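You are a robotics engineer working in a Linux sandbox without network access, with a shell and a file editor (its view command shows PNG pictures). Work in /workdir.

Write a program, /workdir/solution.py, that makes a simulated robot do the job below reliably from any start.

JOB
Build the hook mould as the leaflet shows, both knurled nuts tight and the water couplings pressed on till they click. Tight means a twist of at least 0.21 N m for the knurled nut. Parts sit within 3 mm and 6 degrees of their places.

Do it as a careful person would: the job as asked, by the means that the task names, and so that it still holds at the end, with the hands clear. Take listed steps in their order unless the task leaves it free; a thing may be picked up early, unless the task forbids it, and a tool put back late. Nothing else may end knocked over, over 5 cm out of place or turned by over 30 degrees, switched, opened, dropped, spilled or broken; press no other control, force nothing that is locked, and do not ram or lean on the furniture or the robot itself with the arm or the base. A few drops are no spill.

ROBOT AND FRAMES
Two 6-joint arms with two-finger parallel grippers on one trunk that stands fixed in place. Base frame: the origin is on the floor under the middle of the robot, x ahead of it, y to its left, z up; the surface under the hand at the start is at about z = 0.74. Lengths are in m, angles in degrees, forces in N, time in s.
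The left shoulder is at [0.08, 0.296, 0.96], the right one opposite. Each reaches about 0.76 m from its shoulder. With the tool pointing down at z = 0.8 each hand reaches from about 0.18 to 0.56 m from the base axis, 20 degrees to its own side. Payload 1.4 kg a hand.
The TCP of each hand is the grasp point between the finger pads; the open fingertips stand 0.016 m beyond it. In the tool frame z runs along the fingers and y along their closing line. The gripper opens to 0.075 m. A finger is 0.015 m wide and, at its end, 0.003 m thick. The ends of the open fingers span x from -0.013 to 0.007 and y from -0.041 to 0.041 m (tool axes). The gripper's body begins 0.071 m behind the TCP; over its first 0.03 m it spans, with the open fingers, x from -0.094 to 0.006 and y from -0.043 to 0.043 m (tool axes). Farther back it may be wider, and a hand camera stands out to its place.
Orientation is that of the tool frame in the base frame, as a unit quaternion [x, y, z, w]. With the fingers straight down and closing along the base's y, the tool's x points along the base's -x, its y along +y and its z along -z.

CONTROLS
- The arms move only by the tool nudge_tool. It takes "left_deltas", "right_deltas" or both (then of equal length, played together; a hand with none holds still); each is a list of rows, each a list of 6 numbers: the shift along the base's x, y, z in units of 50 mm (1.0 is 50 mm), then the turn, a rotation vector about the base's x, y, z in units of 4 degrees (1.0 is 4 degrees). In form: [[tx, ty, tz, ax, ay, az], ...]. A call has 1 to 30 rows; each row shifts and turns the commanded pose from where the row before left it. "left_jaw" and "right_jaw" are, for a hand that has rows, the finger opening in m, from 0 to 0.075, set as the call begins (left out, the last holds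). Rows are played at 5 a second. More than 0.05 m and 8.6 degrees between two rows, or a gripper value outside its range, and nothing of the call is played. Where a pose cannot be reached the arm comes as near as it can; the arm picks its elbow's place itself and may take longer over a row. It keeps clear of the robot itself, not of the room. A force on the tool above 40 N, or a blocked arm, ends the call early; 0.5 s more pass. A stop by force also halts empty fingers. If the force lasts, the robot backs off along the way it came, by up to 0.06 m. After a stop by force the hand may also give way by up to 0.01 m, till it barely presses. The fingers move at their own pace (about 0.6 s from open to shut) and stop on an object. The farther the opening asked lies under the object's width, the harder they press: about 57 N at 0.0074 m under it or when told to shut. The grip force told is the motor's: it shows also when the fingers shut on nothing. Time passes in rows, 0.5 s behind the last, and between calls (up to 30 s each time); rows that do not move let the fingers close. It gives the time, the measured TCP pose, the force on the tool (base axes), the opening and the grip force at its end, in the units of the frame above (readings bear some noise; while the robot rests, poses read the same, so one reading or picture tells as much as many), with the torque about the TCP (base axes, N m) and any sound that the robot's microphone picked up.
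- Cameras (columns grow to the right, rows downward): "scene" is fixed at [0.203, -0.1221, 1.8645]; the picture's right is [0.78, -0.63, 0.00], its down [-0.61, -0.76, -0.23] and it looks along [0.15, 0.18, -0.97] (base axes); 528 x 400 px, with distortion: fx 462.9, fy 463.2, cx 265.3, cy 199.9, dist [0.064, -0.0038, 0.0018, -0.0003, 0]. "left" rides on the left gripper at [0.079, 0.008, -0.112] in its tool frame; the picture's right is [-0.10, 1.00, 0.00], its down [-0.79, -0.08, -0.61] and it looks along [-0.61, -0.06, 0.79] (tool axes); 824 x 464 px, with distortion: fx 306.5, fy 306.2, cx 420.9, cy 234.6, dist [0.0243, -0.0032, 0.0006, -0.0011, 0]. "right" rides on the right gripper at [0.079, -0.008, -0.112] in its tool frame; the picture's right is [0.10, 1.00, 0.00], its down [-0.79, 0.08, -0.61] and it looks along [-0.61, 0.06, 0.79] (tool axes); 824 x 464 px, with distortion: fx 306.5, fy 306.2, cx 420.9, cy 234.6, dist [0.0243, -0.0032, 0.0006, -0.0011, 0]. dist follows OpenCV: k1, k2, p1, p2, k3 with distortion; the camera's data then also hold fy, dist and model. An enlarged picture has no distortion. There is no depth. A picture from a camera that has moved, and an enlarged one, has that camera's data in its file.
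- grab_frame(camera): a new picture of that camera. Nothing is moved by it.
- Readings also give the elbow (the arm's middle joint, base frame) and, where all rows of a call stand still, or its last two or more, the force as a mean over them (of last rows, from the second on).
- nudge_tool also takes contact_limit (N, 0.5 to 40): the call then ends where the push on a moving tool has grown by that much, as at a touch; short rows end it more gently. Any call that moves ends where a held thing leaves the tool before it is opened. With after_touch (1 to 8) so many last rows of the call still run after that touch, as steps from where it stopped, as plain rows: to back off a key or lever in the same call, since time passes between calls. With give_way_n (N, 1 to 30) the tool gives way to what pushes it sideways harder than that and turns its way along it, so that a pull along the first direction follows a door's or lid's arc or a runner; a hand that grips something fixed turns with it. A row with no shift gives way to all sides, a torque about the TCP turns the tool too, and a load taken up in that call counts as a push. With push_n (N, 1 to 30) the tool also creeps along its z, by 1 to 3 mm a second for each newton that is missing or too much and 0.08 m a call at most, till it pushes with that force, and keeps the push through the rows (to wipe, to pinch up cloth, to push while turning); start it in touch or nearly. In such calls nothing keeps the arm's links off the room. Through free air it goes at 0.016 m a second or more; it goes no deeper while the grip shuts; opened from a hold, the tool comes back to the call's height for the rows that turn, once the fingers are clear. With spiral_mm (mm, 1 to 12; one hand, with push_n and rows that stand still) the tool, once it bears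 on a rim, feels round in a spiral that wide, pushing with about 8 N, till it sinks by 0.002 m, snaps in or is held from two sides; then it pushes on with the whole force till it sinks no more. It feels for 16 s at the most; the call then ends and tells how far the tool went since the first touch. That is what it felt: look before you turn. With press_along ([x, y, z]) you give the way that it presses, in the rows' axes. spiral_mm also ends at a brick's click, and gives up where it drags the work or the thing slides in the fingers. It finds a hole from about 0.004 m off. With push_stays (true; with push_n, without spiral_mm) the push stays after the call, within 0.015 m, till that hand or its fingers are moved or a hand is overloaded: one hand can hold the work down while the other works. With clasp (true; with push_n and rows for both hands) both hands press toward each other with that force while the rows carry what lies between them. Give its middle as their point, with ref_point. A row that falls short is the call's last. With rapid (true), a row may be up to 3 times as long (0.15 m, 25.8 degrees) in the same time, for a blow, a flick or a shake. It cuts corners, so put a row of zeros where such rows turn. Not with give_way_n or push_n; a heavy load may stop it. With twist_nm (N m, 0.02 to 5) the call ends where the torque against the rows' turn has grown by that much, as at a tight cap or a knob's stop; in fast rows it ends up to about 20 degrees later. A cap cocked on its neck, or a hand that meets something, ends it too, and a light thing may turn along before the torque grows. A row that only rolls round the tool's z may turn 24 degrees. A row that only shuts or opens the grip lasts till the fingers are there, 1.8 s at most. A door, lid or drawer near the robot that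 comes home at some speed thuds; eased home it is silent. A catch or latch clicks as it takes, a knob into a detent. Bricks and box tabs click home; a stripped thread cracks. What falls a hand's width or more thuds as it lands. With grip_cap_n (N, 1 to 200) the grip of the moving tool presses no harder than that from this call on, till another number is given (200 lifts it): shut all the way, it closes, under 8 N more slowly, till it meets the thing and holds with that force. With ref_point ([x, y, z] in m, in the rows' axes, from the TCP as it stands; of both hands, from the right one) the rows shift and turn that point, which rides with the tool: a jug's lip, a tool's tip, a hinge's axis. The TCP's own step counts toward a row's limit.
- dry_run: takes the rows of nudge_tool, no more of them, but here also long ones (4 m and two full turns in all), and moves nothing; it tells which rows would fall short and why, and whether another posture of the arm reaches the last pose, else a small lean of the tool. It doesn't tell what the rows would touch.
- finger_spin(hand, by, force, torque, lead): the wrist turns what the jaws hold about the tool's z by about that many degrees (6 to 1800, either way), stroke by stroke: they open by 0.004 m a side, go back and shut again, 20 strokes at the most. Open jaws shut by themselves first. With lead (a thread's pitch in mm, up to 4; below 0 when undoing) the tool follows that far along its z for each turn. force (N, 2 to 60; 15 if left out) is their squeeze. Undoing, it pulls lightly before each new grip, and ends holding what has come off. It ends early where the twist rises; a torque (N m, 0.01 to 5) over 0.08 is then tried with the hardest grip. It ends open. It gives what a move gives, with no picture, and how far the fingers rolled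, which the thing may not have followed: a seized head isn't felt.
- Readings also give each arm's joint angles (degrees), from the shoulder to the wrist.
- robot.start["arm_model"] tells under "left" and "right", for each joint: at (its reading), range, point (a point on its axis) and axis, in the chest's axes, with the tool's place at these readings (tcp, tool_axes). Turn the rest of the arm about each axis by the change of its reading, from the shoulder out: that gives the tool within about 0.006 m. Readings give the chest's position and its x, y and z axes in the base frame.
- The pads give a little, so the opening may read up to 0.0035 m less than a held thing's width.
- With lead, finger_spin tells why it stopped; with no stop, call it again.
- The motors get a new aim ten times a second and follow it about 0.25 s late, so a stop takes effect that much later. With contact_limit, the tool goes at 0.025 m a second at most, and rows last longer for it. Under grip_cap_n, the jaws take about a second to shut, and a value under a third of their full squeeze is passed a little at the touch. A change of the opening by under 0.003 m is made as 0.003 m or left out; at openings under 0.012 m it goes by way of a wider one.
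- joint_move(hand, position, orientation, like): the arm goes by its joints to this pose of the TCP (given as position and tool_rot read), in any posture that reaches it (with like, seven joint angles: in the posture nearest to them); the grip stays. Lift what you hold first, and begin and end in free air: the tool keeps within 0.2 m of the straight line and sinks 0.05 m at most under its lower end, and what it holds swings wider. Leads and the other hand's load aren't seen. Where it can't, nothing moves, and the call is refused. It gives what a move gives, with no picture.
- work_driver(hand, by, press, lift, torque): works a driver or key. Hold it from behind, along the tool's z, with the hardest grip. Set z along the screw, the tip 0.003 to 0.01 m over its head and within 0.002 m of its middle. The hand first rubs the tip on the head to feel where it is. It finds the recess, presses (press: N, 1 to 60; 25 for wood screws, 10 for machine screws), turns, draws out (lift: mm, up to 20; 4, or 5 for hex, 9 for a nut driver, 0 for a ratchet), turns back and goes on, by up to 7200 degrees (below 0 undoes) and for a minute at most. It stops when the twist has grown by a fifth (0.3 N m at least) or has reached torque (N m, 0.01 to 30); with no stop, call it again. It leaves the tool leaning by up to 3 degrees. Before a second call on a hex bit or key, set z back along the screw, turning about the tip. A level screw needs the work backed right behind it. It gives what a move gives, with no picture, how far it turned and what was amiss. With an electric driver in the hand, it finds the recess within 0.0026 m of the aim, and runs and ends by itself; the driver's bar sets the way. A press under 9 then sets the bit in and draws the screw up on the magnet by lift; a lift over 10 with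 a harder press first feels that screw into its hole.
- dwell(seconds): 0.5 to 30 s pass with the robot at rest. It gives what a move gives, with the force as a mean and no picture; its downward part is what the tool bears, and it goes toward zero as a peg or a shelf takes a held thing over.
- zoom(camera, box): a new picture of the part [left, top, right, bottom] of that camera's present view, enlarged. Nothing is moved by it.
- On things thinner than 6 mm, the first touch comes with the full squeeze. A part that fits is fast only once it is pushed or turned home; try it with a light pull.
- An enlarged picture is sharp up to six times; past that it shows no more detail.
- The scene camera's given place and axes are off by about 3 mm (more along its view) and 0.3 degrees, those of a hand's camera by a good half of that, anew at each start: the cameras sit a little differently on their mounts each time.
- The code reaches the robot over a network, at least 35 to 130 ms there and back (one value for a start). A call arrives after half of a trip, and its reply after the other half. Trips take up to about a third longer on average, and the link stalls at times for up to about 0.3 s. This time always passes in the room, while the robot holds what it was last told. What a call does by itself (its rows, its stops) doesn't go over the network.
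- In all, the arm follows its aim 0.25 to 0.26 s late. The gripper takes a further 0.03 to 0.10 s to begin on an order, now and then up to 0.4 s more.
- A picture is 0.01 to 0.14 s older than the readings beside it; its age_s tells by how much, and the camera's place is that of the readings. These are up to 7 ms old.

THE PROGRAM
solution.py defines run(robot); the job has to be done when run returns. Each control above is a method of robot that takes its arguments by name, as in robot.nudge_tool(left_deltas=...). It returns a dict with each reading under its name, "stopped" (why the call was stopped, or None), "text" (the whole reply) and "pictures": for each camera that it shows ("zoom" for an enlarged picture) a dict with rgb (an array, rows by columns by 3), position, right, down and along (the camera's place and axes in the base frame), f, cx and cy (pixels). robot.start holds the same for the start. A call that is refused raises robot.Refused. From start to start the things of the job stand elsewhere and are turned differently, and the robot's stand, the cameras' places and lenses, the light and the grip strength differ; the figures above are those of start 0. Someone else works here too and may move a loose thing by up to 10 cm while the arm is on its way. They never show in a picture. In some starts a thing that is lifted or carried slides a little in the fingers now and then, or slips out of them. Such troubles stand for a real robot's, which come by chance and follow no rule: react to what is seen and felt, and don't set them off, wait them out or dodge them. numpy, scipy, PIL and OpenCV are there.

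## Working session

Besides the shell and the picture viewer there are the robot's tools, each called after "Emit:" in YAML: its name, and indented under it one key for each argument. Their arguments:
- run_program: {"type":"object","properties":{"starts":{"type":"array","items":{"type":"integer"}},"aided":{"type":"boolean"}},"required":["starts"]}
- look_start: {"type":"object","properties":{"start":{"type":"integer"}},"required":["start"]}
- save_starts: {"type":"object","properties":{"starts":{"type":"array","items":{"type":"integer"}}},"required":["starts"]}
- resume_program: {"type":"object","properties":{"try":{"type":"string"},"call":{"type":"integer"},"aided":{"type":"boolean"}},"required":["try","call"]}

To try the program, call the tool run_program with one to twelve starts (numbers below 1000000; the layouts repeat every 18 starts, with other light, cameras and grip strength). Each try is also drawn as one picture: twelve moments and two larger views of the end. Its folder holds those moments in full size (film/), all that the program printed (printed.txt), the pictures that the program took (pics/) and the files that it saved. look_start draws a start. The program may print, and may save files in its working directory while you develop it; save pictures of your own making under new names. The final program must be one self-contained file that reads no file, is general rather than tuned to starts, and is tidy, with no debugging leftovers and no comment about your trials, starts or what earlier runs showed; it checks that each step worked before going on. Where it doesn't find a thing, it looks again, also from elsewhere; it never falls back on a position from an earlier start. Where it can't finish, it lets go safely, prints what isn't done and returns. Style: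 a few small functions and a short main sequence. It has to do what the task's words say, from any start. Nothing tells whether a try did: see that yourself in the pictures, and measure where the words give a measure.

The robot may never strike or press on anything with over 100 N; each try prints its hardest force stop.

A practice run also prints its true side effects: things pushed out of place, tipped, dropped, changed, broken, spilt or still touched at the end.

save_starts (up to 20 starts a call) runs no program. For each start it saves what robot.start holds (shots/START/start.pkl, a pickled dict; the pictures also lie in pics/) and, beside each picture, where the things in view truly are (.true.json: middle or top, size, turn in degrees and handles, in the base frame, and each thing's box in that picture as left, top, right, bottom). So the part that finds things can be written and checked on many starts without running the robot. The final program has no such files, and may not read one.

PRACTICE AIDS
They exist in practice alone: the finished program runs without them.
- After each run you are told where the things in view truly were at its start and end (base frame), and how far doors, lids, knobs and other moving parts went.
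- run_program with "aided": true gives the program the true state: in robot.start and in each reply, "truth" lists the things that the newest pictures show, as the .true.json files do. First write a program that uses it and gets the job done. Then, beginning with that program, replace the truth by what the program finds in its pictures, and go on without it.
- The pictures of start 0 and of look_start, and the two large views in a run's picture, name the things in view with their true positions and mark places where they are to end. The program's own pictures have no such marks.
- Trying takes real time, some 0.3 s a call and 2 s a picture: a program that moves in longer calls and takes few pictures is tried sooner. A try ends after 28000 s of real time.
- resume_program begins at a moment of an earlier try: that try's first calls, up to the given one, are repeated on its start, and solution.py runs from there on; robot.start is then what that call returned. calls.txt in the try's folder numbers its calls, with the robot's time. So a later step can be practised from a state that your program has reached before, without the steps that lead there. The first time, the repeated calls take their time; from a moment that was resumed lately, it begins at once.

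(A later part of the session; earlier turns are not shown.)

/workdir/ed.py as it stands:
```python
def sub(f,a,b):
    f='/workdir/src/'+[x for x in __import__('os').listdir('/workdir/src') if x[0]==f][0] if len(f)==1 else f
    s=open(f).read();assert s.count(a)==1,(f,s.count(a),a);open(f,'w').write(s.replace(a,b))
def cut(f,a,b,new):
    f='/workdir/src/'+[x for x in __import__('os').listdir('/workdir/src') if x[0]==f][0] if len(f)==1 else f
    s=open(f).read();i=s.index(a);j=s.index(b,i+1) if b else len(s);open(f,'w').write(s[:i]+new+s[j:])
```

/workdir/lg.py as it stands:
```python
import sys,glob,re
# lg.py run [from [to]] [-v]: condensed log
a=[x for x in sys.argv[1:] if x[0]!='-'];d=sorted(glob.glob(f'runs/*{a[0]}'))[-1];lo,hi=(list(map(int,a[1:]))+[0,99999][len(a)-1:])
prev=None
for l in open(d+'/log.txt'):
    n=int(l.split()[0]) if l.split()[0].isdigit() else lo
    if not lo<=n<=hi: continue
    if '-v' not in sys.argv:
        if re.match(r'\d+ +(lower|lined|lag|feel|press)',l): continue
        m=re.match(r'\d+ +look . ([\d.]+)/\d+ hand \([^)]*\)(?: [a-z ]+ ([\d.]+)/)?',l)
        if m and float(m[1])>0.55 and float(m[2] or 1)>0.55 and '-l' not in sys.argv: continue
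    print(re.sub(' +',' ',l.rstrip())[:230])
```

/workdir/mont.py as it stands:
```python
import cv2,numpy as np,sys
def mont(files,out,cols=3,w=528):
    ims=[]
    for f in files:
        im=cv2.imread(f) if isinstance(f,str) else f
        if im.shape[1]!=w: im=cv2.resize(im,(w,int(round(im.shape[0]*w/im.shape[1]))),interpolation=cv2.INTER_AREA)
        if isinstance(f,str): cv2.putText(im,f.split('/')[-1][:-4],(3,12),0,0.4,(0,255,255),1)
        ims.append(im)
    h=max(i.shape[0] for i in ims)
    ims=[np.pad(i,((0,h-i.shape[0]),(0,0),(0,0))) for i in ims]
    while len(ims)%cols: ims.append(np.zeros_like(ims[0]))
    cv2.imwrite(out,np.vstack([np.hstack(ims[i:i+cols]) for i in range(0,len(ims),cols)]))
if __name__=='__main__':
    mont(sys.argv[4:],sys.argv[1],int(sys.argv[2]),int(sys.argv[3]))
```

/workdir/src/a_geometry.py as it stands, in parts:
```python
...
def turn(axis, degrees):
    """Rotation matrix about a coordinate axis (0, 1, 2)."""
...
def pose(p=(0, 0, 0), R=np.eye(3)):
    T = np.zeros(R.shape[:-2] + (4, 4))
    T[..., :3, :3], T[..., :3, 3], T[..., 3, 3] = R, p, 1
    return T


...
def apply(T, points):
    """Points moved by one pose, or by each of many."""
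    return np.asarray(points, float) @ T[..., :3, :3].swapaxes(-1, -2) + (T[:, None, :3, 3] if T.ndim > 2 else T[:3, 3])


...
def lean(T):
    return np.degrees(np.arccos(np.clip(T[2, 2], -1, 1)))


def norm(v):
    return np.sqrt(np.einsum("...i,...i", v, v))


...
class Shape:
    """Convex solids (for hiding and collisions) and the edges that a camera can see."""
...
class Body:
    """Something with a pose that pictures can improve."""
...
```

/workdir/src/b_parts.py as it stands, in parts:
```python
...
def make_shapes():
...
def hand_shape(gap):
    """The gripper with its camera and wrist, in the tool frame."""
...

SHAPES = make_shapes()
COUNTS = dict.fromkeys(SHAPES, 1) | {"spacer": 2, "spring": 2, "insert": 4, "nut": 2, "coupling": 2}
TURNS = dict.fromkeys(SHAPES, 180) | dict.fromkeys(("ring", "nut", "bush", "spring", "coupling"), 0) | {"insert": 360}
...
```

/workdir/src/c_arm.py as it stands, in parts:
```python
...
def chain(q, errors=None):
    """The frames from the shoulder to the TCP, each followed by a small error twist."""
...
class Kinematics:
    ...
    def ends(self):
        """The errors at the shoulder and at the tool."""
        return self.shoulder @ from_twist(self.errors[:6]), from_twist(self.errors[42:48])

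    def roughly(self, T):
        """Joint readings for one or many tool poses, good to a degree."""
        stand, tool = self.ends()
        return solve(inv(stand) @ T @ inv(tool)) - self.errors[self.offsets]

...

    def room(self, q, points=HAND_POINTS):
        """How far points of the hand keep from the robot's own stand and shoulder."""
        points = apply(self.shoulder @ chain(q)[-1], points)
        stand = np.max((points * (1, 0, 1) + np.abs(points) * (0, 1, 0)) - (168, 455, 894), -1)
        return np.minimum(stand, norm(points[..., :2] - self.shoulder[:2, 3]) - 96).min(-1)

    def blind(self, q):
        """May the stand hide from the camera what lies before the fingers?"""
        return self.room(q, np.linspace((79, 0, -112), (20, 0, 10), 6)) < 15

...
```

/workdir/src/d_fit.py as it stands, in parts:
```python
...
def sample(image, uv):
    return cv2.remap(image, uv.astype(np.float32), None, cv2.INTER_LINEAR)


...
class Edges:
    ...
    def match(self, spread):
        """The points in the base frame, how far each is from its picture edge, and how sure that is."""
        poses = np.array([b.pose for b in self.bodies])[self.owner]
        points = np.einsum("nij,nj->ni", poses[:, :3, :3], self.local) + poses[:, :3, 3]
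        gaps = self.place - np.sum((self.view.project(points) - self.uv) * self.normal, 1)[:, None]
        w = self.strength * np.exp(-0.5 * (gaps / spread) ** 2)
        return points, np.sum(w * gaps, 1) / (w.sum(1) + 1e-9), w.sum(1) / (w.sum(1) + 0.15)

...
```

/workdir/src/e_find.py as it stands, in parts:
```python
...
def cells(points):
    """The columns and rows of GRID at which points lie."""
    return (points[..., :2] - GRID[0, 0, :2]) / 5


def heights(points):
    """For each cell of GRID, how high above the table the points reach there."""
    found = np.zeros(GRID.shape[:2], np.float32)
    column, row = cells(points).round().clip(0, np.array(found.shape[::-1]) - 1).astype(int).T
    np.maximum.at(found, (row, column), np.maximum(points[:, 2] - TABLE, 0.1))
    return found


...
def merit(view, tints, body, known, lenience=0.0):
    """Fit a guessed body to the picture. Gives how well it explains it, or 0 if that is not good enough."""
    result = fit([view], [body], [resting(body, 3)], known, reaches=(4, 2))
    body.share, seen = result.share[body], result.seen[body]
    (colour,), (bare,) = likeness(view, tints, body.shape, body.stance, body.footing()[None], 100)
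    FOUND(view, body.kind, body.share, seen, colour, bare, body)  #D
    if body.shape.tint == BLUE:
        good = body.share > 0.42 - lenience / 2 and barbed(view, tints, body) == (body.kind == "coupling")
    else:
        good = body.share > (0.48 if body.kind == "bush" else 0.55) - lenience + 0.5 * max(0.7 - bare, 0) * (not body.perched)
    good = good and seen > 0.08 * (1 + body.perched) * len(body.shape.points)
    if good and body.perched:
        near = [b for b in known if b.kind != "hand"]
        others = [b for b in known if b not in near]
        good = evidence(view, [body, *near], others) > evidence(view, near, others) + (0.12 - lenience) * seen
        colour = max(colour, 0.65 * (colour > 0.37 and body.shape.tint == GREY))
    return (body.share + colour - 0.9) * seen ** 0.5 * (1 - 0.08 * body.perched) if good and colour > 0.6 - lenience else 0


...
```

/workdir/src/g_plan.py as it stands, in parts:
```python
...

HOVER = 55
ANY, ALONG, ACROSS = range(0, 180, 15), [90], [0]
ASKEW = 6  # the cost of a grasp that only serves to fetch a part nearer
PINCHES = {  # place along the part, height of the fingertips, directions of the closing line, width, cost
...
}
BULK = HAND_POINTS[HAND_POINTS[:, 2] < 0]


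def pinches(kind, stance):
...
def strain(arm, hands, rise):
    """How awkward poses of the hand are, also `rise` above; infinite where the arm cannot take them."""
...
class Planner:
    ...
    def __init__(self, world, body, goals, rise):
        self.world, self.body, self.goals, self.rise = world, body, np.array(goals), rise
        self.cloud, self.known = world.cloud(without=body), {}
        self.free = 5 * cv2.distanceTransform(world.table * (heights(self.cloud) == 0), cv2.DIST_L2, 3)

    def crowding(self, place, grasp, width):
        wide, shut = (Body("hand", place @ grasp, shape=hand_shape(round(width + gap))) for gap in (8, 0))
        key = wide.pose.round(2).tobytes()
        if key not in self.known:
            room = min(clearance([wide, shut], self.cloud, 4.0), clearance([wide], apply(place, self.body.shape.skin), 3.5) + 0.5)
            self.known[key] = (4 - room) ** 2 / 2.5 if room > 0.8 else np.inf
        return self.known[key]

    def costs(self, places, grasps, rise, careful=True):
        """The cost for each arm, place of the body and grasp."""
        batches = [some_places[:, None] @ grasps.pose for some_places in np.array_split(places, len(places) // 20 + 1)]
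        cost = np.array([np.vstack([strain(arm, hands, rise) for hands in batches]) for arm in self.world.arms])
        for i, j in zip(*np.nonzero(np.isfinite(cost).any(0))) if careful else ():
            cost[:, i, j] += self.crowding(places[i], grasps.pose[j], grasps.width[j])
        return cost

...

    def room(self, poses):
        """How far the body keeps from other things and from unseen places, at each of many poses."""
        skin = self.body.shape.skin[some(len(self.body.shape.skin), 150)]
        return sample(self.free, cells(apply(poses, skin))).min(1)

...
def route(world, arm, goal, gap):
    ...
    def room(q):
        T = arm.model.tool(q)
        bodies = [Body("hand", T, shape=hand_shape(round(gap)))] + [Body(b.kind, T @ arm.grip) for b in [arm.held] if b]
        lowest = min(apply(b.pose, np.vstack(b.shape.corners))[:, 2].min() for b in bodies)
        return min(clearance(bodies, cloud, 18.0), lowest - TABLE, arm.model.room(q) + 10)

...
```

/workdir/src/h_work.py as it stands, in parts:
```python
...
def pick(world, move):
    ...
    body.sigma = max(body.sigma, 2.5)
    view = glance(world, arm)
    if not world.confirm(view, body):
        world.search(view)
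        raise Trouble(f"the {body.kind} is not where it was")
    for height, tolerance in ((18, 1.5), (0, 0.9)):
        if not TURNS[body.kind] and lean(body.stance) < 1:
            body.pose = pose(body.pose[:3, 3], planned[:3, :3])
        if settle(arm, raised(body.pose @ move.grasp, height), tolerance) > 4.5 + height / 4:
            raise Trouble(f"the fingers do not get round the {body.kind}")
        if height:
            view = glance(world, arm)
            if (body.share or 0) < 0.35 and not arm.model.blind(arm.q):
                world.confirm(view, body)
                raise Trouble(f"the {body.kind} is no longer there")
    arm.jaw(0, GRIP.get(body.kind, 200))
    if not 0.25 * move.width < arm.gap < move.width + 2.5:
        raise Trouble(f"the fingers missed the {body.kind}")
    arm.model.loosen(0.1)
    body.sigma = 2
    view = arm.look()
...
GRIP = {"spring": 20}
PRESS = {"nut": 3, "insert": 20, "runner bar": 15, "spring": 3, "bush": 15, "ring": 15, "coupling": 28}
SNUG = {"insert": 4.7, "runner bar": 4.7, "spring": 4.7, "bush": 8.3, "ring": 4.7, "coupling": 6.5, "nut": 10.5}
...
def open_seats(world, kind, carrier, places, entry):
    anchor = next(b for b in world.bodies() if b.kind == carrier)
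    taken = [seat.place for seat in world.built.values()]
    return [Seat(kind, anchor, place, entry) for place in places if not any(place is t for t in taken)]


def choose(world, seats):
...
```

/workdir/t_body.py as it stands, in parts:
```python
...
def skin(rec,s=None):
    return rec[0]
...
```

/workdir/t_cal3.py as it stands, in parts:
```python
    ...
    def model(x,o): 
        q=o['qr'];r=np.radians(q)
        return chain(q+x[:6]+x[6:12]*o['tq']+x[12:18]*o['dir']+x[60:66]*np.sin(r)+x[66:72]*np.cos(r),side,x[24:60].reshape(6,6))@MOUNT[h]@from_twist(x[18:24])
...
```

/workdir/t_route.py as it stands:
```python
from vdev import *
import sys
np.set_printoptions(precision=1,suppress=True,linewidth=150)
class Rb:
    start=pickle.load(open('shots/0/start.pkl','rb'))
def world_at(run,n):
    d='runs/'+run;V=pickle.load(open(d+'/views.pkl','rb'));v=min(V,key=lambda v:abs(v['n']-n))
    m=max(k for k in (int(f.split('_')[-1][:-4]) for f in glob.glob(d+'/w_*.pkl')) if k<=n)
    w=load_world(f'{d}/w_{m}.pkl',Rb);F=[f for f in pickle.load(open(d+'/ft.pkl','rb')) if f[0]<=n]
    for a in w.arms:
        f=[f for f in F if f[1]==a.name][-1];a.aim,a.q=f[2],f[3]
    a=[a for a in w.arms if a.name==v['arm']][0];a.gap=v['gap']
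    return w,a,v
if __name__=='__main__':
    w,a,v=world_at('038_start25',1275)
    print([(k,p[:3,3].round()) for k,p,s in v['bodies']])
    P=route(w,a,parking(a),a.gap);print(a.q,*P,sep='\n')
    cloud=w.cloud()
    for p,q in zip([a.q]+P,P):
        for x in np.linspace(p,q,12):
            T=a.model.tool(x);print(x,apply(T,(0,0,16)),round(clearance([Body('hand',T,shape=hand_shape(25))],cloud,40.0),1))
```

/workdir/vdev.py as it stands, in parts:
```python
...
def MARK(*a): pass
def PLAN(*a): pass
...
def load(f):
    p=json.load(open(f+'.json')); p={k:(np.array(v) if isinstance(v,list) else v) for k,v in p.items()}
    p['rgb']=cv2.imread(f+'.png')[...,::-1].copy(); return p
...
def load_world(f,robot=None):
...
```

View /workdir/tmp/m.png

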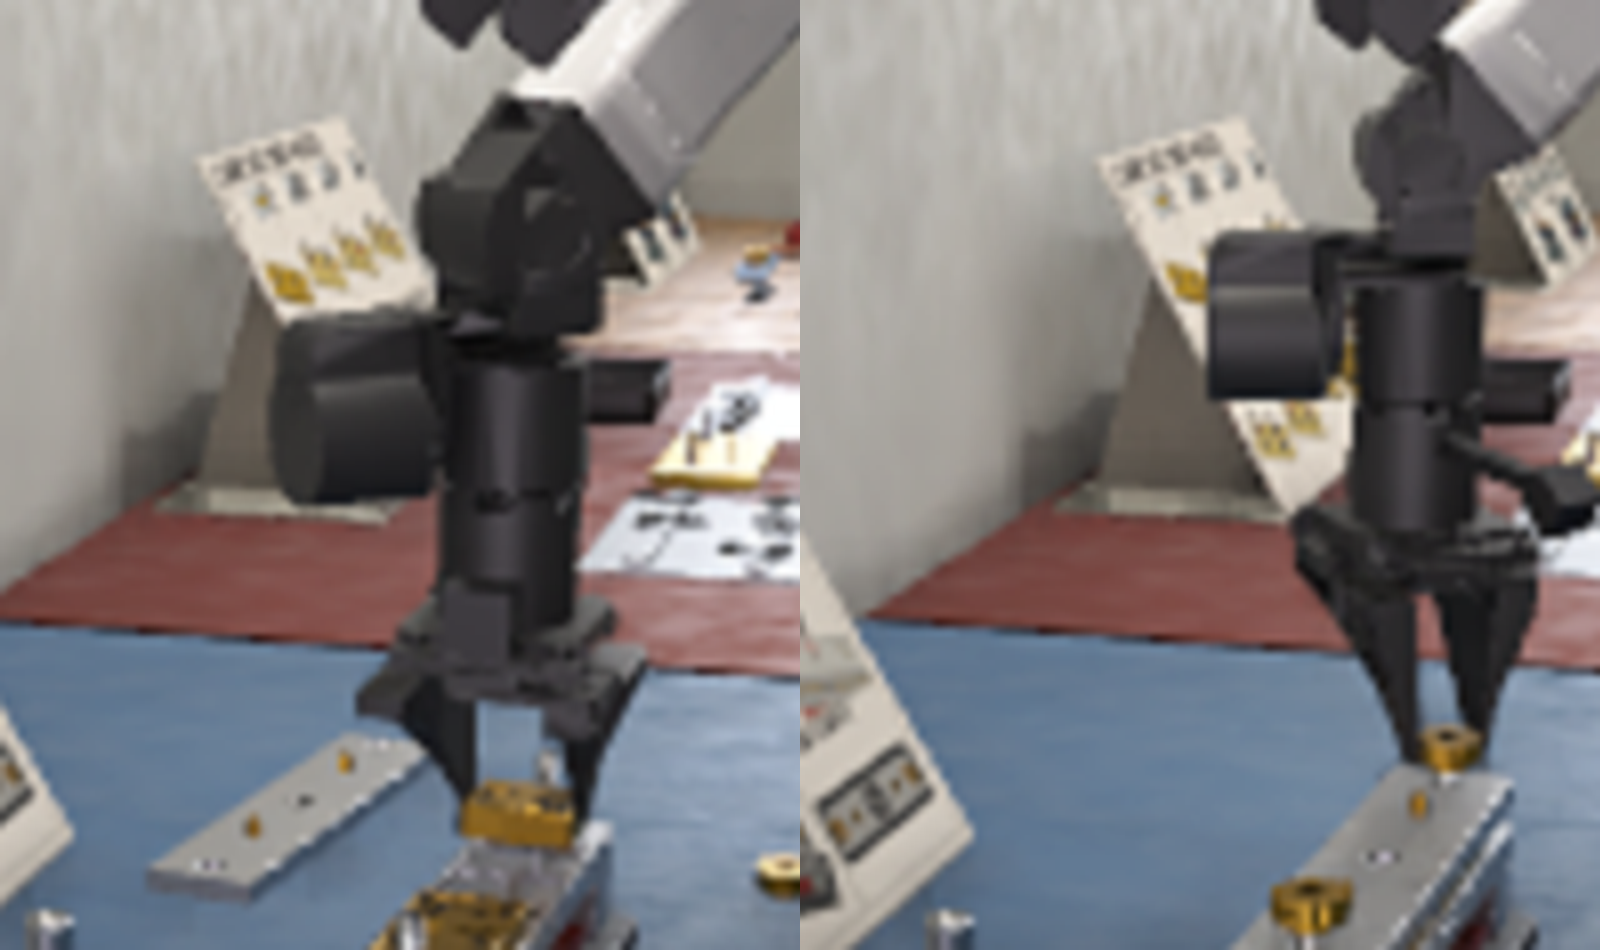

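```bash
cd /workdir && cp -r src tmp/src_ctx9 && python - <<'E'
from ed import *
sub('b','SHAPES = make_shapes()\n','SHAPES, MOTOR = make_shapes(), Shape().rod(0, 0, 32, 35, 99)\n')
sub('c','''    def room(self, q, points=HAND_POINTS):''','''    def motor(self, q):
        """The pose of the motor that stands out from the wrist."""
        return self.ends()[0] @ chain(q + self.errors[self.offsets])[5] @ pose(R=turn(1, -90))

    def room(self, q, points=HAND_POINTS):''')
sub('g','''BULK = HAND_POINTS[HAND_POINTS[:, 2] < 0]
''','''BULK = HAND_POINTS[HAND_POINTS[:, 2] < 0]
BULK_SKIN, MOTOR_SKIN = (skin[skin[:, 2] < top][::step] for skin, top, step in ((hand_shape(40).skin, -50, 25), (MOTOR.skin, 99, 12)))
''')
sub('g','''        self.free = 5 * cv2''','''        self.roof = cv2.dilate(heights(self.cloud + (0, 0, 8)), np.ones((5, 5)))
        self.free = 5 * cv2''')
cut('g','    def costs(self','    def room(self, poses)','''    def nearness(self, arm, hands, shyness):
        """The cost of the gripper's body or the wrist's motor coming close to something."""
        skins = apply(hands, BULK_SKIN), apply(arm.model.motor(arm.model.roughly(hands)), MOTOR_SKIN)
        body, motor = (np.any(skin[..., 2] - TABLE < sample(self.roof, cells(skin)), 1) for skin in skins)
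        return np.where(motor, np.inf, shyness * body)

    def costs(self, places, grasps, rise, careful=True, shyness=6):
        """The cost for each arm, place of the body and grasp."""
        batches = [some_places[:, None] @ grasps.pose for some_places in np.array_split(places, len(places) // 20 + 1)]
        cost = np.array([np.vstack([strain(arm, hands, rise) for hands in batches]) for arm in self.world.arms])
        for arm, own, possible in zip(self.world.arms, cost, np.isfinite(cost)):
            if careful and possible.any():
                own[possible] += self.nearness(arm, np.vstack(batches)[possible], shyness)
        for i, j in zip(*np.nonzero(np.isfinite(cost).any(0))) if careful else ():
            cost[:, i, j] += self.crowding(places[i], grasps.pose[j], grasps.width[j])
        return cost

    def seating(self, grasps):
        """The cost of fitting the body; a push bends the wrist least where that stands right above it."""
        lever = norm((grasps.pose @ inv(TCP))[:, :2, 3] - (grasps.pose @ PAD)[:, :2, 3])
        slant = 5 * (1 + grasps.pose[:, 2, 2]) + (lever / 70) ** 2
        return WEIGHT * self.costs(self.goals, grasps, self.rise, shyness=0) + np.where(grasps.seats, slant, np.inf)

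''')
sub('g','HOVER = 55\n','HOVER = 55\nWEIGHT = 1\n')
sub('g','''        bodies = [Body("hand", T, shape=hand_shape(round(gap)))] + [Body(b.kind, T @ arm.grip) for b in [arm.held] if b]
''','''        bodies = [Body("hand", T, shape=hand_shape(round(gap))), Body("motor", arm.model.motor(q), shape=MOTOR)]
        bodies += [Body(b.kind, T @ arm.grip) for b in [arm.held] if b]
''')
sub('e','''    good = good and seen > 0.08''','''        if lenience and body.share > 0.68:  # glare can hide the colour of a thing, but not its edges
            colour = max(colour, 0.6)
    good = good and seen > 0.08''')
sub('h','if (body.share or 0) < 0.35 and not arm.model.blind(arm.q):','if body.share is not None and body.share < 0.35 and not arm.model.blind(arm.q):')
sub('h','tolerance) > 4.5 + height / 4:','tolerance) > 4.5 + max(height / 4, 3 * (lean(body.stance) > 1)):')
sub('h','"runner bar": 15, "spring": 3, "bush": 15, "ring": 15,','"runner bar": 20, "spring": 3, "bush": 26, "ring": 20,')
E
cat t_plan.py; cat > t_p2.py <<'E'
from t_route import *
import vdev,time,re
def replan(run,n):
    w=load_world(f'runs/{run}/w_{n}.pkl',Rb)
    kind=[l for l in open(f'runs/{run}/log.txt') if l.startswith(f'{n} MARK')][0].split('MARK ')[1].split(' t=')[0]
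    step=[s for s in STEPS if s[0]==kind][0]
    seats=[s for s in open_seats(w,*step) if not any(np.allclose(s.place,t.place) and t.kind==s.kind for t in w.built.values())]
    t=time.time();m,seat=choose(w,seats);H=m.body.pose@m.grasp;G=m.goal@m.grasp
    print(run,n,m.arm.name[0],kind,m.body.pose[:2,3],'cost %.1f'%m.cost,'tilt',round(180-lean(H)),'q',m.arm.model.roughly(H).round(),'stage' if m.stance is not None else 'seat',m.goal[:2,3],'tilt',round(180-lean(G)),'q',m.arm.model.roughly(G).round(),'%.1fs'%(time.time()-t))
    return w,m
if __name__=='__main__':
    for s in sys.argv[2:]:
        for W in eval(sys.argv[1]):
            vdev.WEIGHT=W
            r,n=s.split(',');replan(r,int(n))
E
python -c "
from vdev import *
print(BULK_SKIN.shape,MOTOR_SKIN.shape)"; grep "PLAN" runs/044_start235/log.txt | cut -c1-150 | head -30;  grep "PLAN" runs/044_start251/log.txt | tail -5
```

```text
from vdev import *
for i in map(int,sys.argv[1:]):
    w=load_world(f"tmp/world{i}.pkl");t=time.time();out=[]
    for step in STEPS:
        for _ in range(12):
            seats=open_seats(w,*step)
            if not seats or not any(b.kind==step[0] for b in w.loose): break
            m,seat=choose(w,seats);b=m.body
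            out.append(f"{b.kind[:3]}{m.arm.name[0].upper()}{m.cost:.0f}/{round(180-lean(b.pose@m.grasp))}"+('' if m.stance is None else 'D>' if m.drags else '>')+('h' if 'plate' in b.kind and m.width not in(50,56) else ''))
            if not np.isfinite(m.cost): m.stance=None;out[-1]+=str(b.pose[:2,3].round())
            b.pose=m.goal
            if m.stance is None: w.loose.remove(b);w.built[b]=seat
            else: b.stance=m.stance
    print(i,f'{time.time()-t:.0f}s',*out)
(159, 3) (60, 3)
28 PLAN right spacer (398.7 -179.3) cost 0.38 w 30 tilt 10 to (395.1 -105.2)  tilt 10
67 PLAN left spacer (400.9 467.3) cost 0.73 w 30 tilt 10 to (426.3 104.5)  tilt 10
117 PLAN left ejector plate (522.6 19.1) cost 8.91 w 50 tilt 30 to (282.4 227.4) stage 0>0 tilt 30
141 PLAN right ejector plate (516.9 21.5) cost 8.50 w 50 tilt 30 to (419.6 -346.1) stage 0>0 tilt 30
166 PLAN right ejector plate (419.7 -346.4) cost 1.01 w 50 tilt 10 to (410.7 -0.3)  tilt 10
200 PLAN left spring (402.0 301.8) cost 4.66 w 15.60 tilt 0 to (417.9 48.1)  tilt 0
210 PLAN left spring (401.3 303.2) cost 4.08 w 15.60 tilt 0 to (417.9 48.1)  tilt 0
342 PLAN right spring (634.6 -193.6) cost 7.40 w 15.60 tilt 48 to (417.9 48.1)  tilt 48
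437 PLAN right spring (407.4 15.5) cost 3.09 w 15.60 tilt 23 to (403.5 -48.8)  tilt 20
443 PLAN right spring (397.2 12.2) cost 14.21 w 15.60 tilt 45 to (327.2 121.9) stage 90>90 tilt 54
448 PLAN right spring (404.3 14.6) cost 3.51 w 15.60 tilt 3 to (403.5 -48.8)  tilt 0
537 PLAN right spring (402.0 16.5) cost 4.09 w 15.60 tilt 0 to (403.5 -48.8)  tilt 0
584 PLAN right spring (411.4 18.2) cost 5.11 w 15.60 tilt 26 to (403.5 -48.8)  tilt 20
589 PLAN right spring (418.5 17.5) cost 24.84 w 21.60 tilt 18 to (296.6 -94.1) stage 90>90 tilt 10
594 PLAN left spring (406.3 13.9) cost 5.43 w 15.60 tilt 21 to (318.0 25.7) stage 0>0 tilt 20
600 PLAN left spring (401.8 12.8) cost 17.21 w 15.60 tilt 49 to (335.6 -143.0) stage 90>90 tilt 48
605 PLAN left spring (404.6 14.3) cost 6.27 w 15.60 tilt 6 to (332.1 17.5) stage 0>0 tilt 10
631 PLAN left spring (402.8 13.3) cost 5.81 w 15.60 tilt 32 to (328.6 17.5) stage 0>0 tilt 30
657 PLAN right spring (332.6 15.0) cost 1.05 w 15.60 tilt 0 to (403.5 -48.8)  tilt 0
699 PLAN left pocket plate (610.6 110.2) cost 18.53 w 21 tilt 40 to (580.3 228.9) stage 0>0 tilt 40
717 PLAN left pocket plate (581.5 212.8) cost 6.71 w 56 tilt 30 to (410.7 -0.3)  tilt 30
775 PLAN left insert (302.4 91.8) cost 1.44 w 48 tilt 10 to (414.1 28.9)  tilt 10
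817 PLAN left insert (528.0 169.1) cost 2.88 w 48 tilt 20 to (420.8 68.4)  tilt 20
853 PLAN right insert (353.0 -311.5) cost 3.30 w 36 tilt 10 to (405.9 -28.8)  tilt 10
895 PLAN left insert (712.7 295.3) cost 16.91 w 55 tilt 54 to (272.7 49.6) stage 0>0 tilt 54
929 PLAN right insert (273.7 48.7) cost 1.81 w 48 tilt 10 to (400.5 -68.7)  tilt 10
935 PLAN right insert (269.3 43.0) cost 4.68 w 48 tilt 0 to (270.4 40.4) stage 0>0 tilt 0
957 PLAN right insert (272.4 40.8) cost 1.67 w 48 tilt 10 to (400.5 -68.5)  tilt 10
992 PLAN right runner bar (628.1 -92.2) cost 15.35 w 14 tilt 54 to (469.8 -98.5) stage 0>0 tilt 54
1026 PLAN right runner bar (476.8 -97.8) cost 2.42 w 48 tilt 20 to (410.8 -1.1)  tilt 20
1134 PLAN left coupling (246.6 187.9) cost 6.70 w 18.00 tilt 36 to (251.9 115.6) stage 90>0 tilt 54
1142 PLAN right coupling (246.4 186.9) cost 8.50 w 18.00 tilt 54 to (418.1 -319.2) stage 90>0 tilt 36
1147 PLAN left coupling (246.4 186.9) cost 9.29 w 18.00 tilt 0 to (249.1 183.1) stage 90>90 tilt 0
1170 PLAN left coupling (250.1 183.8) cost 6.60 w 18.00 tilt 36 to (269.5 99.6) stage 90>0 tilt 54
1197 PLAN right coupling (271.1 96.5) cost 0.26 w 18 tilt 10 to (375.1 -134.0)  tilt 10
```

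```bash
cd /workdir && python t_p2.py "(1,2)" 044_start235,342 044_start235,699 044_start237,1154 041_start206,945 044_start251,1142 2>&1 | cut -c1-260; python lg.py 044_start235 340 440 | cut -c1-170 | head -60
```

```text
044_start235 342 r spring [ 634.6 -193.6] cost 7.4 tilt 48 q [ 8. 67. 64.  6. -7. -7.] seat [417.9  48.1] tilt 48 q [ 43.  41. 108. -11.  11.  10.] 2.0s
044_start235 342 r spring [ 634.6 -193.6] cost 8.7 tilt 48 q [ 8. 67. 64.  6. -7. -7.] stage [ 433.3 -293.8] tilt 48 q [ -9.  36. 128. -21. -27. -26.] 1.9s
044_start235 699 l pocket plate [610.6 110.2] cost 24.3 tilt 40 q [-21.  68.  52.  27. -13. -15.] stage [550.  326.2] tilt 40 q [ -6.  57.  70.  43. -37. -64.] 0.3s
044_start235 699 l pocket plate [610.6 110.2] cost 26.1 tilt 40 q [-21.  68.  52.  27. -13. -15.] stage [589.4 213.8] tilt 40 q [-16.  65.  57.  40. -32. -48.] 0.3s
044_start237 1154 r coupling [303.5 180.6] cost 7.2 tilt 54 q [ 59.  47. 109. -24. -13. -10.] stage [ 347.3 -258. ] tilt 36 q [-19.  36. 137.  14. -35.  87.] 5.2s
044_start237 1154 r coupling [303.5 180.6] cost 7.1 tilt 54 q [ 59.  47. 109. -24. -13. -10.] stage [445.7 -96.4] tilt 36 q [  9.  53.  96.  34. -35.  94.] 4.8s
041_start206 945 l coupling [297.8 334.4] cost 9.8 tilt 0 q [ -3.  25. 132.  26.   2.  58.] stage [291. 333.] tilt 0 q [ -5.  21. 140.  22.   2.  83.] 3.8s
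041_start206 945 l coupling [297.8 334.4] cost 10.8 tilt 0 q [ -3.  25. 132.  26.   2.  58.] stage [305.1 345.6] tilt 0 q [ -2.  22. 137.  24.   2.  88.] 3.8s
044_start251 1142 l coupling [246.4 186.9] cost 9.3 tilt 0 q [-38.  22. 137.  21.  -0.  33.] stage [255.9 182. ] tilt 0 q [-40.  22. 138.  21.  -0.  49.] 4.3s
044_start251 1142 l coupling [246.4 186.9] cost 9.4 tilt 0 q [-38.  22. 137.  21.  -0.  33.] stage [249.9 184.4] tilt 0 q [-39.  22. 137.  22.  -0.  39.] 3.7s
342 MARK spring t=480 cpu=45
342 PLAN right spring (634.6 -193.6) cost 7.40 w 15.60 tilt 48 to (417.9 48.1) tilt 48
391 rub 0.80 3.11 12.49
396 rub 0.80 1.50 7.57
401 rub 0.80 1.73 3.12
408 ended 0.68
412 astray 0.44 0.60 (0.7 -3.3 2.0 -0.9 -0.5 -0.5)
412 seated 0.60 0.09 (-0.1 -0.4 -0.0 -0.0 -0.9 0.0)
412 MARK spring t=570 cpu=51
437 PLAN right spring (407.4 15.5) cost 3.09 w 15.60 tilt 23 to (403.5 -48.8) tilt 20
440 PRINT the spring is not where it was
```

```bash
cd /workdir && python t_p2.py "(1,1.5,2)" 044_start235,200 2>&1 | cut -c1-260; python lg.py 044_start235 200 342 -v | cut -c1-170 | head -70
```

```text
044_start235 200 l spring [402.  301.8] cost 4.7 tilt 0 q [  5.  36. 107.  40.   2. -87.] seat [417.9  48.1] tilt 0 q [-37.  67.  40.  76.   1.  46.] 5.1s
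044_start235 200 l spring [402.  301.8] cost 5.5 tilt 0 q [  5.  36. 107.  40.   2. -87.] stage [278.7  50.7] tilt 0 q [-52.  39. 102.  43.   1.  74.] 4.7s
044_start235 200 l spring [402.  301.8] cost 6.0 tilt 0 q [ -8.  39. 101.  43.   1.  65.] stage [273.3  41.9] tilt 0 q [-44.  45.  91.  48.   1. -24.] 4.9s
200 look r 0.70/1150 hand (-2.8 -2.3 0.4 0.2 -0.1 0.1) ejector plate 0.75/161 true(0.2 -0.5 -0.4 0.2 -0.5)
200 seated 0.75 0.32 (-0.5 -0.1 -0.1 0.5 0.1 -0.2)
200 MARK spring t=277 cpu=28
200 PLAN left spring (402.0 301.8) cost 4.66 w 15.60 tilt 0 to (417.9 48.1) tilt 0
203 look l 0.39/194 hand (1.0 -0.8 -0.1 0.0 0.1 -0.0) spring 0.75/40 true(-0.1 -0.0 0.6 0.0 0.0) nut:0.27 coupling:0.29 coupling:0.30
207 look l 0.62/200 hand (1.1 -4.2 -1.9 0.9 0.1 0.0) spring 0.34/48 true(4.6 -0.9 0.6 0.0 0.0) spring:0.34
207 PRINT the spring is no longer there
210 MARK spring t=299 cpu=34
210 PLAN left spring (401.3 303.2) cost 4.08 w 15.60 tilt 0 to (417.9 48.1) tilt 0
212 look l 0.77/604 hand (0.6 -0.7 -0.6 0.1 0.2 -0.0) spring 0.82/41 true(0.3 -1.9 0.6 0.0 0.0)
215 look l 0.76/491 hand (0.4 -0.2 -0.0 0.0 -0.0 0.1) spring 0.78/48 true(0.3 -2.1 0.6 0.0 0.0)
221 look l 0.73/436 hand (-0.2 0.1 -0.2 -0.0 0.0 -0.0) spring 0.73/52 true(0.6 -2.6 0.6 0.0 0.0)
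225 astray 0.16 0.71 (5.1 -5.5 3.7 -0.4 0.8 0.1)
225 feel 0.73 [np.float64(0.59), np.float64(0.59)] (2.0 -0.2 -3.7 -0.1 0.5 0.0)
225 look l 0.76/1149 hand (4.0 -4.7 3.7 0.4 1.0 0.1) spring 0.64/54 true(-0.3 -1.7 -3.0 0.0 -0.0)
227 PRINT held up (0.1 -3.0 4.9 -3.5 0.2 0.1) (-0.2 0.5 0.1 -0.3 -0.1 0.1) 6.51 -10.41
229 astray 0.40 0.71 (5.4 -1.0 -0.5 -0.6 -0.4 -0.2)
229 feel 0.71 [np.float64(0.69)] (-0.1 0.0 -0.0 -0.0 -0.2 0.0)
229 look l 0.75/1032 hand (5.0 -0.4 -1.2 0.1 0.1 -0.3) spring 0.69/54 true(-1.0 -1.6 -3.2 0.0 -0.9) spacer:0.40
229 lined 28.50 (9.6 22.8)
232 lag (-0.0 2.3 3.3 -7.6 0.9 0.4) (-37.2 73.2 29.9 85.2 1.0 46.0)
232 PRINT held up (-0.0 2.3 3.3 -7.6 0.9 0.4) (0.1 2.2 -1.2 1.1 -0.1 -0.0) 21.95 -3.88
234 astray 0.20 0.67 (-11.1 7.2 -7.5 -1.9 -0.6 0.0)
234 feel 0.69 [np.float64(0.66)] (-0.4 0.1 -0.1 -0.0 -0.4 0.0)
234 look l 0.77/1019 hand (-9.9 6.5 -7.8 -2.1 -2.4 0.2) spring 0.66/54 true(-0.1 -1.3 -1.8 0.0 -0.3)
234 lined 20.50 (10.7 21.4)
238 lag (0.2 2.6 4.7 -7.1 1.6 0.4) (-36.9 73.3 28.8 85.1 1.3 45.9)
238 PRINT held up (0.2 2.6 4.7 -7.1 1.6 0.4) (0.1 0.1 2.5 -1.4 0.3 0.1) 2.87 6.76
240 astray 0.24 0.73 (7.8 -5.3 7.6 1.3 1.5 -0.0)
240 feel 0.67 [np.float64(0.64)] (-0.1 0.0 -0.0 -0.0 -0.7 0.0)
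240 look l 0.75/998 hand (7.6 -5.1 7.9 1.5 1.7 -0.2) spring 0.64/54 true(0.5 -1.3 -2.0 0.0 1.3)
240 lined 20.50 (14.6 18.6)
248 lower 17.50 (2.9 18.7)
249 lower 14.50 (2.9 14.1)
250 lower 11.50 (2.1 11.5)
251 lower 3.50 (13.8 17.6)
253 rub 0.80 2.23 1.04
254 rub 1.10 1.97 2.22
255 rub 1.40 2.76 1.04
256 rub 1.80 2.55 1.48
257 rub 2.30 4.65 3.53
258 lag (-0.0 -0.4 0.8 -5.6 -1.7 0.9) (-36.8 73.9 31.4 78.9 0.9 46.5)
258 rub 3 4.98 0.75
259 lag (0.3 -1.0 2.3 -8.1 -2.4 1.3) (-36.9 74.4 30.3 79.3 0.7 46.4)
259 rub 4 5.63 1.37
260 ended 17.62
263 feel 0.65 [np.float64(0.59)] (-0.1 -0.1 -0.3 0.0 0.7 -0.0)
263 look l 0.69/1067 hand (1.1 -1.2 1.3 0.3 0.4 0.1) spring 0.60/54 true(0.4 -1.2 -1.8 0.0 -0.4) spacer:0.29
263 lined 28.50 (1.3 26.4)
266 astray 0.48 0.75 (-1.8 -1.7 -1.9 -0.4 -0.4 0.2)
266 feel 0.63 [np.float64(0.61)] (0.1 -0.1 -0.1 -0.0 0.5 -0.0)
266 look l 0.76/1039 hand (-1.7 -1.5 -1.9 -0.2 -0.1 0.1) spring 0.62/54 true(-0.1 -1.7 -1.4 0.0 0.2) spacer:0.31
266 lined 20.50 (1.5 22.0)
274 astray 0.44 0.72 (-0.8 2.8 -0.2 -0.0 -0.4 -0.0)
274 feel 0.61 [np.float64(0.64)] (0.1 -0.0 -0.1 -0.0 -0.1 -0.0)
274 look l 0.75/1043 hand (-0.8 2.6 -0.5 0.0 -0.6 0.2) spring 0.64/54 true(0.6 -1.6 -1.9 0.0 -0.6) spacer:0.33
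274 lined 20.50 (3.3 21.5)
281 lower 17.50 (0.3 20.0)
282 lower 14.50 (0.7 16.1)
283 lower 11.50 (1.4 2.7)
284 lower 3.50 (7.9 7.1)
285 lower -4 (5.7 7.6)
287 lag (0.0 0.9 3.0 -5.3 0.3 0.4) (-36.9 74.5 30.3 80.0 1.0 46.1)
287 rub 0.80 2.22 1.90
288 lag (-0.1 -1.7 5.1 -5.7 -0.5 0.4) (-36.7 76.9 26.0 82.3 1.5 46.3)
288 rub 1.10 2.65 -0.56
289 lag (0.2 -0.6 4.1 -5.4 -0.4 0.3) (-36.9 75.8 27.5 81.0 1.1 46.4)
289 rub 1.40 4.62 2.39
290 rub 1.80 6.36 2.75
291 ended 7.58
```

```bash
cd /workdir && cat > t_stat.py <<'E'
import glob,pickle,re,numpy as np,sys
rows=[]
for d in sorted(sum((glob.glob(f'runs/{r}_*') for r in sys.argv[1:]),[])):
    L=open(d+'/log.txt').read().split('\n');F=pickle.load(open(d+'/ft.pkl','rb'));cur=None
    for l in L:
        if not l[:1].isdigit(): continue
        n=int(l.split()[0])
        if ' MARK ' in l and cur:
            if cur['lined']:
                q=[f[3] for f in F if f[0]<=cur['lined'][0] and f[1]==cur['arm']][-1]
                rows.append((q[2],d[5:],cur['n'],cur['kind'],cur['tilt'],cur['last']-cur['lined'][0],cur['ended'],cur['astray'],cur['prints'],q.round()))
            cur=None
        m=re.match(r'\d+ PLAN (\w+) ([a-z ]+) \(.*tilt (\d+)$',l)
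        if m and 'stage' not in l: cur=dict(n=n,arm=m[1],kind=m[2],tilt=int(m[3]),lined=[],ended=0,astray=0,prints=0,last=n)
        elif cur:
            if ' lined ' in l: cur['lined'].append(n)
            if ' ended ' in l: cur['ended']+=1;cur['last']=n
            if cur['lined'] and 'astray' in l: cur['astray']+=1
            if cur['lined'] and 'PRINT' in l: cur['prints']+=1
A=np.array([(r[0],r[4],r[5],r[6],r[8],r[9][3],abs(r[9][4])) for r in rows])
for c,name,edges in ((0,'q3',(20,35,40,45,50,60,70,85,100,180)),(1,'tilt',(0,5,15,25,35,45,60)),(5,'q4',(-90,0,40,60,70,80,90))):
    for a,b in zip(edges,edges[1:]):
        B=A[(A[:,c]>=a)&(A[:,c]<b)]
        if len(B): print(name,a,b,len(B),'calls %.0f'%B[:,2].mean(),'retry %.2f'%(B[:,3]>1).mean(),'prints %.2f'%(B[:,4]>0).mean())
for r in sorted(rows,key=lambda r:r[0]):
    if r[6]>1 or r[8]: print(*r[1:])
E
python t_stat.py 041 044
```

```text
q3 20 35 1 calls 100 retry 1.00 prints 1.00
q3 35 40 1 calls 31 retry 0.00 prints 0.00
q3 40 45 3 calls 20 retry 0.00 prints 0.00
q3 45 50 14 calls 21 retry 0.00 prints 0.00
q3 50 60 51 calls 21 retry 0.06 prints 0.00
q3 60 70 72 calls 22 retry 0.03 prints 0.03
q3 70 85 68 calls 22 retry 0.03 prints 0.04
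q3 85 100 54 calls 24 retry 0.07 prints 0.04
q3 100 180 35 calls 20 retry 0.03 prints 0.00
tilt 0 5 43 calls 21 retry 0.05 prints 0.05
tilt 5 15 139 calls 21 retry 0.03 prints 0.02
tilt 15 25 81 calls 23 retry 0.06 prints 0.04
tilt 25 35 25 calls 25 retry 0.04 prints 0.00
tilt 35 45 6 calls 24 retry 0.00 prints 0.00
tilt 45 60 5 calls 33 retry 0.20 prints 0.00
q4 -90 0 4 calls 35 retry 0.25 prints 0.00
q4 0 40 23 calls 21 retry 0.04 prints 0.04
q4 40 60 177 calls 22 retry 0.03 prints 0.03
q4 60 70 83 calls 21 retry 0.05 prints 0.01
q4 70 80 10 calls 19 retry 0.00 prints 0.00
q4 80 90 2 calls 66 retry 0.50 prints 0.50
044_start235 210 spring 0 100 3 8 3 [-37.  74.  27.  85.   2.  46.]
041_start202 380 spring 20 34 2 0 0 [-25.  59.  51.  66.  22.  79.]
044_start236 275 pocket plate 10 65 2 0 0 [ 28.  50.  57.  65. -10. -59.]
041_start212 454 runner bar 20 54 2 1 0 [ 38.  53.  59.  53. -12. -36.]
044_start238 1182 coupling 10 47 2 0 0 [-16.  49.  61.  61.   2.  -0.]
041_start211 1187 bush 20 113 4 2 14 [-34.  46.  66.  56. -13. -33.]
041_start211 1365 bush 20 -16 0 0 1 [-34.  46.  66.  56. -13. -33.]
044_start239 375 insert 10 25 1 0 1 [-50.  42.  77.  53.   4.  29.]
044_start239 921 ring 9 69 3 0 1 [42. 40. 78. 61. -9. 93.]
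041_start204 154 ejector plate 20 87 4 0 1 [-27.  44.  83.  36.  28.  64.]
041_start216 154 spring 0 120 4 1 1 [-31.  40.  89.  51.  -3.  41.]
044_start251 849 bush 10 69 3 1 1 [34. 29. 93. 52.  8. 44.]
044_start247 183 spring 48 55 2 1 0 [48. 44. 94. -4. 19. 22.]
041_start213 895 runner bar 20 45 2 0 0 [ 28.  30.  99.  46. -17. -58.]
044_start237 923 bush 30 60 2 0 0 [ 44.  22. 106.  42.  26.  58.]
```

```bash
cd /workdir && python - <<'E'
from ed import *
sub('g','HOVER = 55\nWEIGHT = 1\n','HOVER = 55\n')
sub('g','WEIGHT * self','1.5 * self')
E
ls tmp/world*.pkl | head -20; (timeout 560 python t_plan.py 36 37 38 39 40 41 42 43 44 > tmp/p1.txt 2>&1 &  timeout 560 python t_plan.py 45 46 47 48 49 50 51 52 53 > tmp/p2.txt 2>&1; wait; cat tmp/p1.txt tmp/p2.txt | cut -c1-420)
```

```text
tmp/world0.pkl
tmp/world1.pkl
tmp/world10.pkl
tmp/world11.pkl
tmp/world12.pkl
tmp/world13.pkl
tmp/world14.pkl
tmp/world15.pkl
tmp/world16.pkl
tmp/world17.pkl
tmp/world2.pkl
tmp/world3.pkl
tmp/world4.pkl
tmp/world5.pkl
tmp/world6.pkl
tmp/world7.pkl
tmp/world8.pkl
tmp/world9.pkl
Traceback (most recent call last):
  File "/workdir/t_plan.py", line 3, in <module>
    w=load_world(f"tmp/world{i}.pkl");t=time.time();out=[]
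  File "/workdir/vdev.py", line 54, in load_world
    u=pickle.Unpickler(open(f,'rb'))
                       ~~~~^^^^^^^^
FileNotFoundError: [Errno 2] No such file or directory: 'tmp/world36.pkl'
Traceback (most recent call last):
  File "/workdir/t_plan.py", line 3, in <module>
    w=load_world(f"tmp/world{i}.pkl");t=time.time();out=[]
  File "/workdir/vdev.py", line 54, in load_world
    u=pickle.Unpickler(open(f,'rb'))
                       ~~~~^^^^^^^^
FileNotFoundError: [Errno 2] No such file or directory: 'tmp/world45.pkl'
```

```bash
cd /workdir && (timeout 560 python t_plan.py 0 1 2 3 4 5 6 7 8 > tmp/p1.txt 2>&1 &  timeout 560 python t_plan.py 9 10 11 12 13 14 15 16 17 > tmp/p2.txt 2>&1; wait; cat tmp/p1.txt tmp/p2.txt | cut -c1-420)
```

```text
0 46s spaL1/10 spaL1/20 ejeL2/10 sprL1/0 sprR4/0 pocL2/20 insL2/10 insR2/10 insL3/10 insR5/0> insL2/0 runL6/20 covR3/30 nutL0/10 nutR3/20 busL2/10 rinR3/30 couL7/54> couL0/10 couL7/36> couL0/10
1 57s spaR0/10 spaL1/10 ejeL9/30> ejeL3/20 sprL5/10> sprR1/0 sprR8/48 pocL27/40D>h pocL6/40 insR2/10 insL3/20 insR4/0 insL17/54> insL3/10 runR17/48> runR4/20 covR12/20D>h covR1/20 nutR0/10 nutL6/40 busR1/20 rinR2/20 couL7/54> couL1/20 couL10/0> couL7/36> couR0/10
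2 42s spaR0/10 spaL3/20 ejeR16/40D>h ejeR2/20 sprR1/0 sprL5/0> sprR2/0 pocL5/0> pocR1/20 insR3/0 insR3/10 insR4/0 insL5/30 runR4/20 covR2/20 nutR0/10 nutL3/30 busR1/20 rinR3/30 couL7/54> couR0/10 couL8/54> couR1/20
3 83s spaL0/10 spaR0/10 ejeR1/10 sprR2/0 sprR7/20> sprL1/0 pocL0/10 insL1/10 insR2/10 insR9/0> insR2/0 insR11/10 runL4/20 covR0/10 nutR1/0 nutL1/0 busR3/30 rinR1/10 couL10/0> couL7/36> couL0/10 couR15/10> couL8/54> couR1/10
4 36s spaR3/30 spaL10/30 ejeL26/48D>h ejeL10/40> ejeL2/10 sprL1/0 sprL6/20 pocL4/30 insL2/0 insL2/10 insL4/20 insR7/30 runL4/20 covR7/30> covL2/20 nutL0/10 nutR3/30 busR4/0> busL1/20 rinR5/0> rinL2/20 couL10/0> couL7/36> couL1/10
5 53s spaR1/10 spaL5/30> spaL0/10 ejeL1/10 sprR1/0 sprL3/0 pocL0/10 insR1/10 insL2/0 insL5/20> insL2/10 insR12/20> insR2/10 runL4/20 covR0/10 nutL0/10 nutR0/10 busR0/10 rinR5/20 couL9/0> couL6/36> couL0/10 couL17/30> couL6/54> couL0/10
6 41s spaL0/10 spaR2/20 ejeR10/48> ejeL1/10 sprL1/0 sprR4/20 pocL6/10 insL1/10 insL2/10 insL3/20 insR7/0> insR4/20 runL7/10> runL4/20 covR3/30 nutL0/10 nutR0/10 busR3/30 rinR3/30 couL6/36> couL0/10 couL8/54> couL1/20
7 46s spaL0/10 spaR1/10 ejeL1/10 sprR2/0 sprL6/30> sprL1/0 pocL1/10 insR2/10 insL2/10 insL3/0 insL4/30 runR16/40> runR4/20 covR14/30D>h covR2/20 nutR1/10 nutL3/30 busR2/20 rinR2/20 couL6/36> couL0/10 couL8/54> couL1/20
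8 48s spaL0/10 spaR0/10 ejeL7/30 sprL1/0 sprR1/0 pocL3/10 insL1/10 insL2/20 insR3/20 insL5/10 runL5/20 covR2/20 nutL0/10 nutR0/10 busR1/20 rinR4/20 couL7/54> couL0/10 couL10/0> couL7/36> couL1/20
9 67s spaL0/10 spaR1/0 ejeR6/30 sprR1/0 sprL8/40> sprL2/0 pocL2/20 insR2/10 insR4/30 insL5/20> insL1/10 insL7/20> insL2/10 runL7/0> runL4/20 covR1/20 nutL0/10 nutR0/10 busR3/10 rinR2/20 couL9/0> couL7/36> couL0/10 couL10/0> couL7/54> couR0/10
10 46s spaL2/20 spaR3/30 ejeR18/48D>h ejeR3/20 sprR5/20 sprR21/54 pocL20/40D>h pocL7/40 insR3/0 insR4/0 insL4/30 insL9/10> insL6/30 runL7/0> runR4/30 covR4/10 nutR1/20 nutL2/20 busR2/20 rinR3/30 couR8/54> couR1/20 couL9/54> couL3/30
11 50s spaL1/10 spaR6/40 ejeR6/20> ejeR1/10 sprR1/0 sprR3/0 pocL3/20 insR2/10 insR2/20 insL4/20 insR7/0> insR2/0 runR4/20 covR0/10 nutL0/10 nutR2/20 busL4/20 rinR1/10 couL8/36> couR0/10 couL11/20> couL7/36> couR0/10
12 53s spaL0/10 spaR1/10 ejeL7/30 sprL1/0 sprL4/10 pocL0/10 insR1/10 insL2/0 insL2/10 insL3/10 runL4/20 covR2/20 nutR0/10 nutL2/20 busR1/20 rinR2/20 couL9/0> couL6/54> couL0/10 couL10/0> couL6/36> couL0/10
13 39s spaR1/10 spaL1/10 ejeL15/54> ejeL2/10 sprR8/48 sprL12/48> sprR4/0 pocL16/40D>h pocL2/20 insL2/0 insR3/10 insL3/10 insL4/20 runL4/20 covR3/20 nutR0/10 nutL1/10 busL1/20 rinR3/20 couL7/54> couL1/10 couL8/54> couR1/20
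14 21s spaR0/10 spaL1/10 ejeL17/40D>h ejeR5/30 sprL2/0 sprR2/0 pocL6/40 insL1/10 insL2/0 insL4/20 insR6/0 runR4/30 covR3/20 nutR0/10 nutL1/10 busR2/20 rinR2/20 couL7/54> couL1/10
15 82s spaR0/10 spaL1/10 ejeR7/30> ejeR1/10 sprR1/0 sprL4/0 pocL2/20 insL2/20 insR3/10 insL5/0> insL2/10 insR5/10 runR4/20 covR12/30D>h covR0/10 nutR1/20 nutL3/30 busR0/10 rinR1/10 couL9/0> couL7/36> couL1/10 couL11/30> couL7/54> couR1/10
16 43s spaL0/10 spaL4/0> spaR0/10 ejeR11/54> ejeR1/10 sprR1/0 sprL3/0 pocL2/20 insR1/10 insR4/20 insR4/30 insL5/0> insL2/10 runR4/20 covR1/20 nutR0/10 nutL0/10 busR1/20 rinR2/20 couL7/54> couL1/10 couL7/36> couR0/10
17 47s spaR0/10 spaL0/10 ejeR1/10 sprR1/0 sprL2/0 pocL1/20 insL2/10 insR2/10 insL4/20 insR16/10> insR2/0 runR4/20 covR1/10 nutR0/10 nutL7/30> nutL0/10 busR0/10 rinR5/20 couL7/36> couL0/10 couL10/10> couL7/36> couR0/10
```

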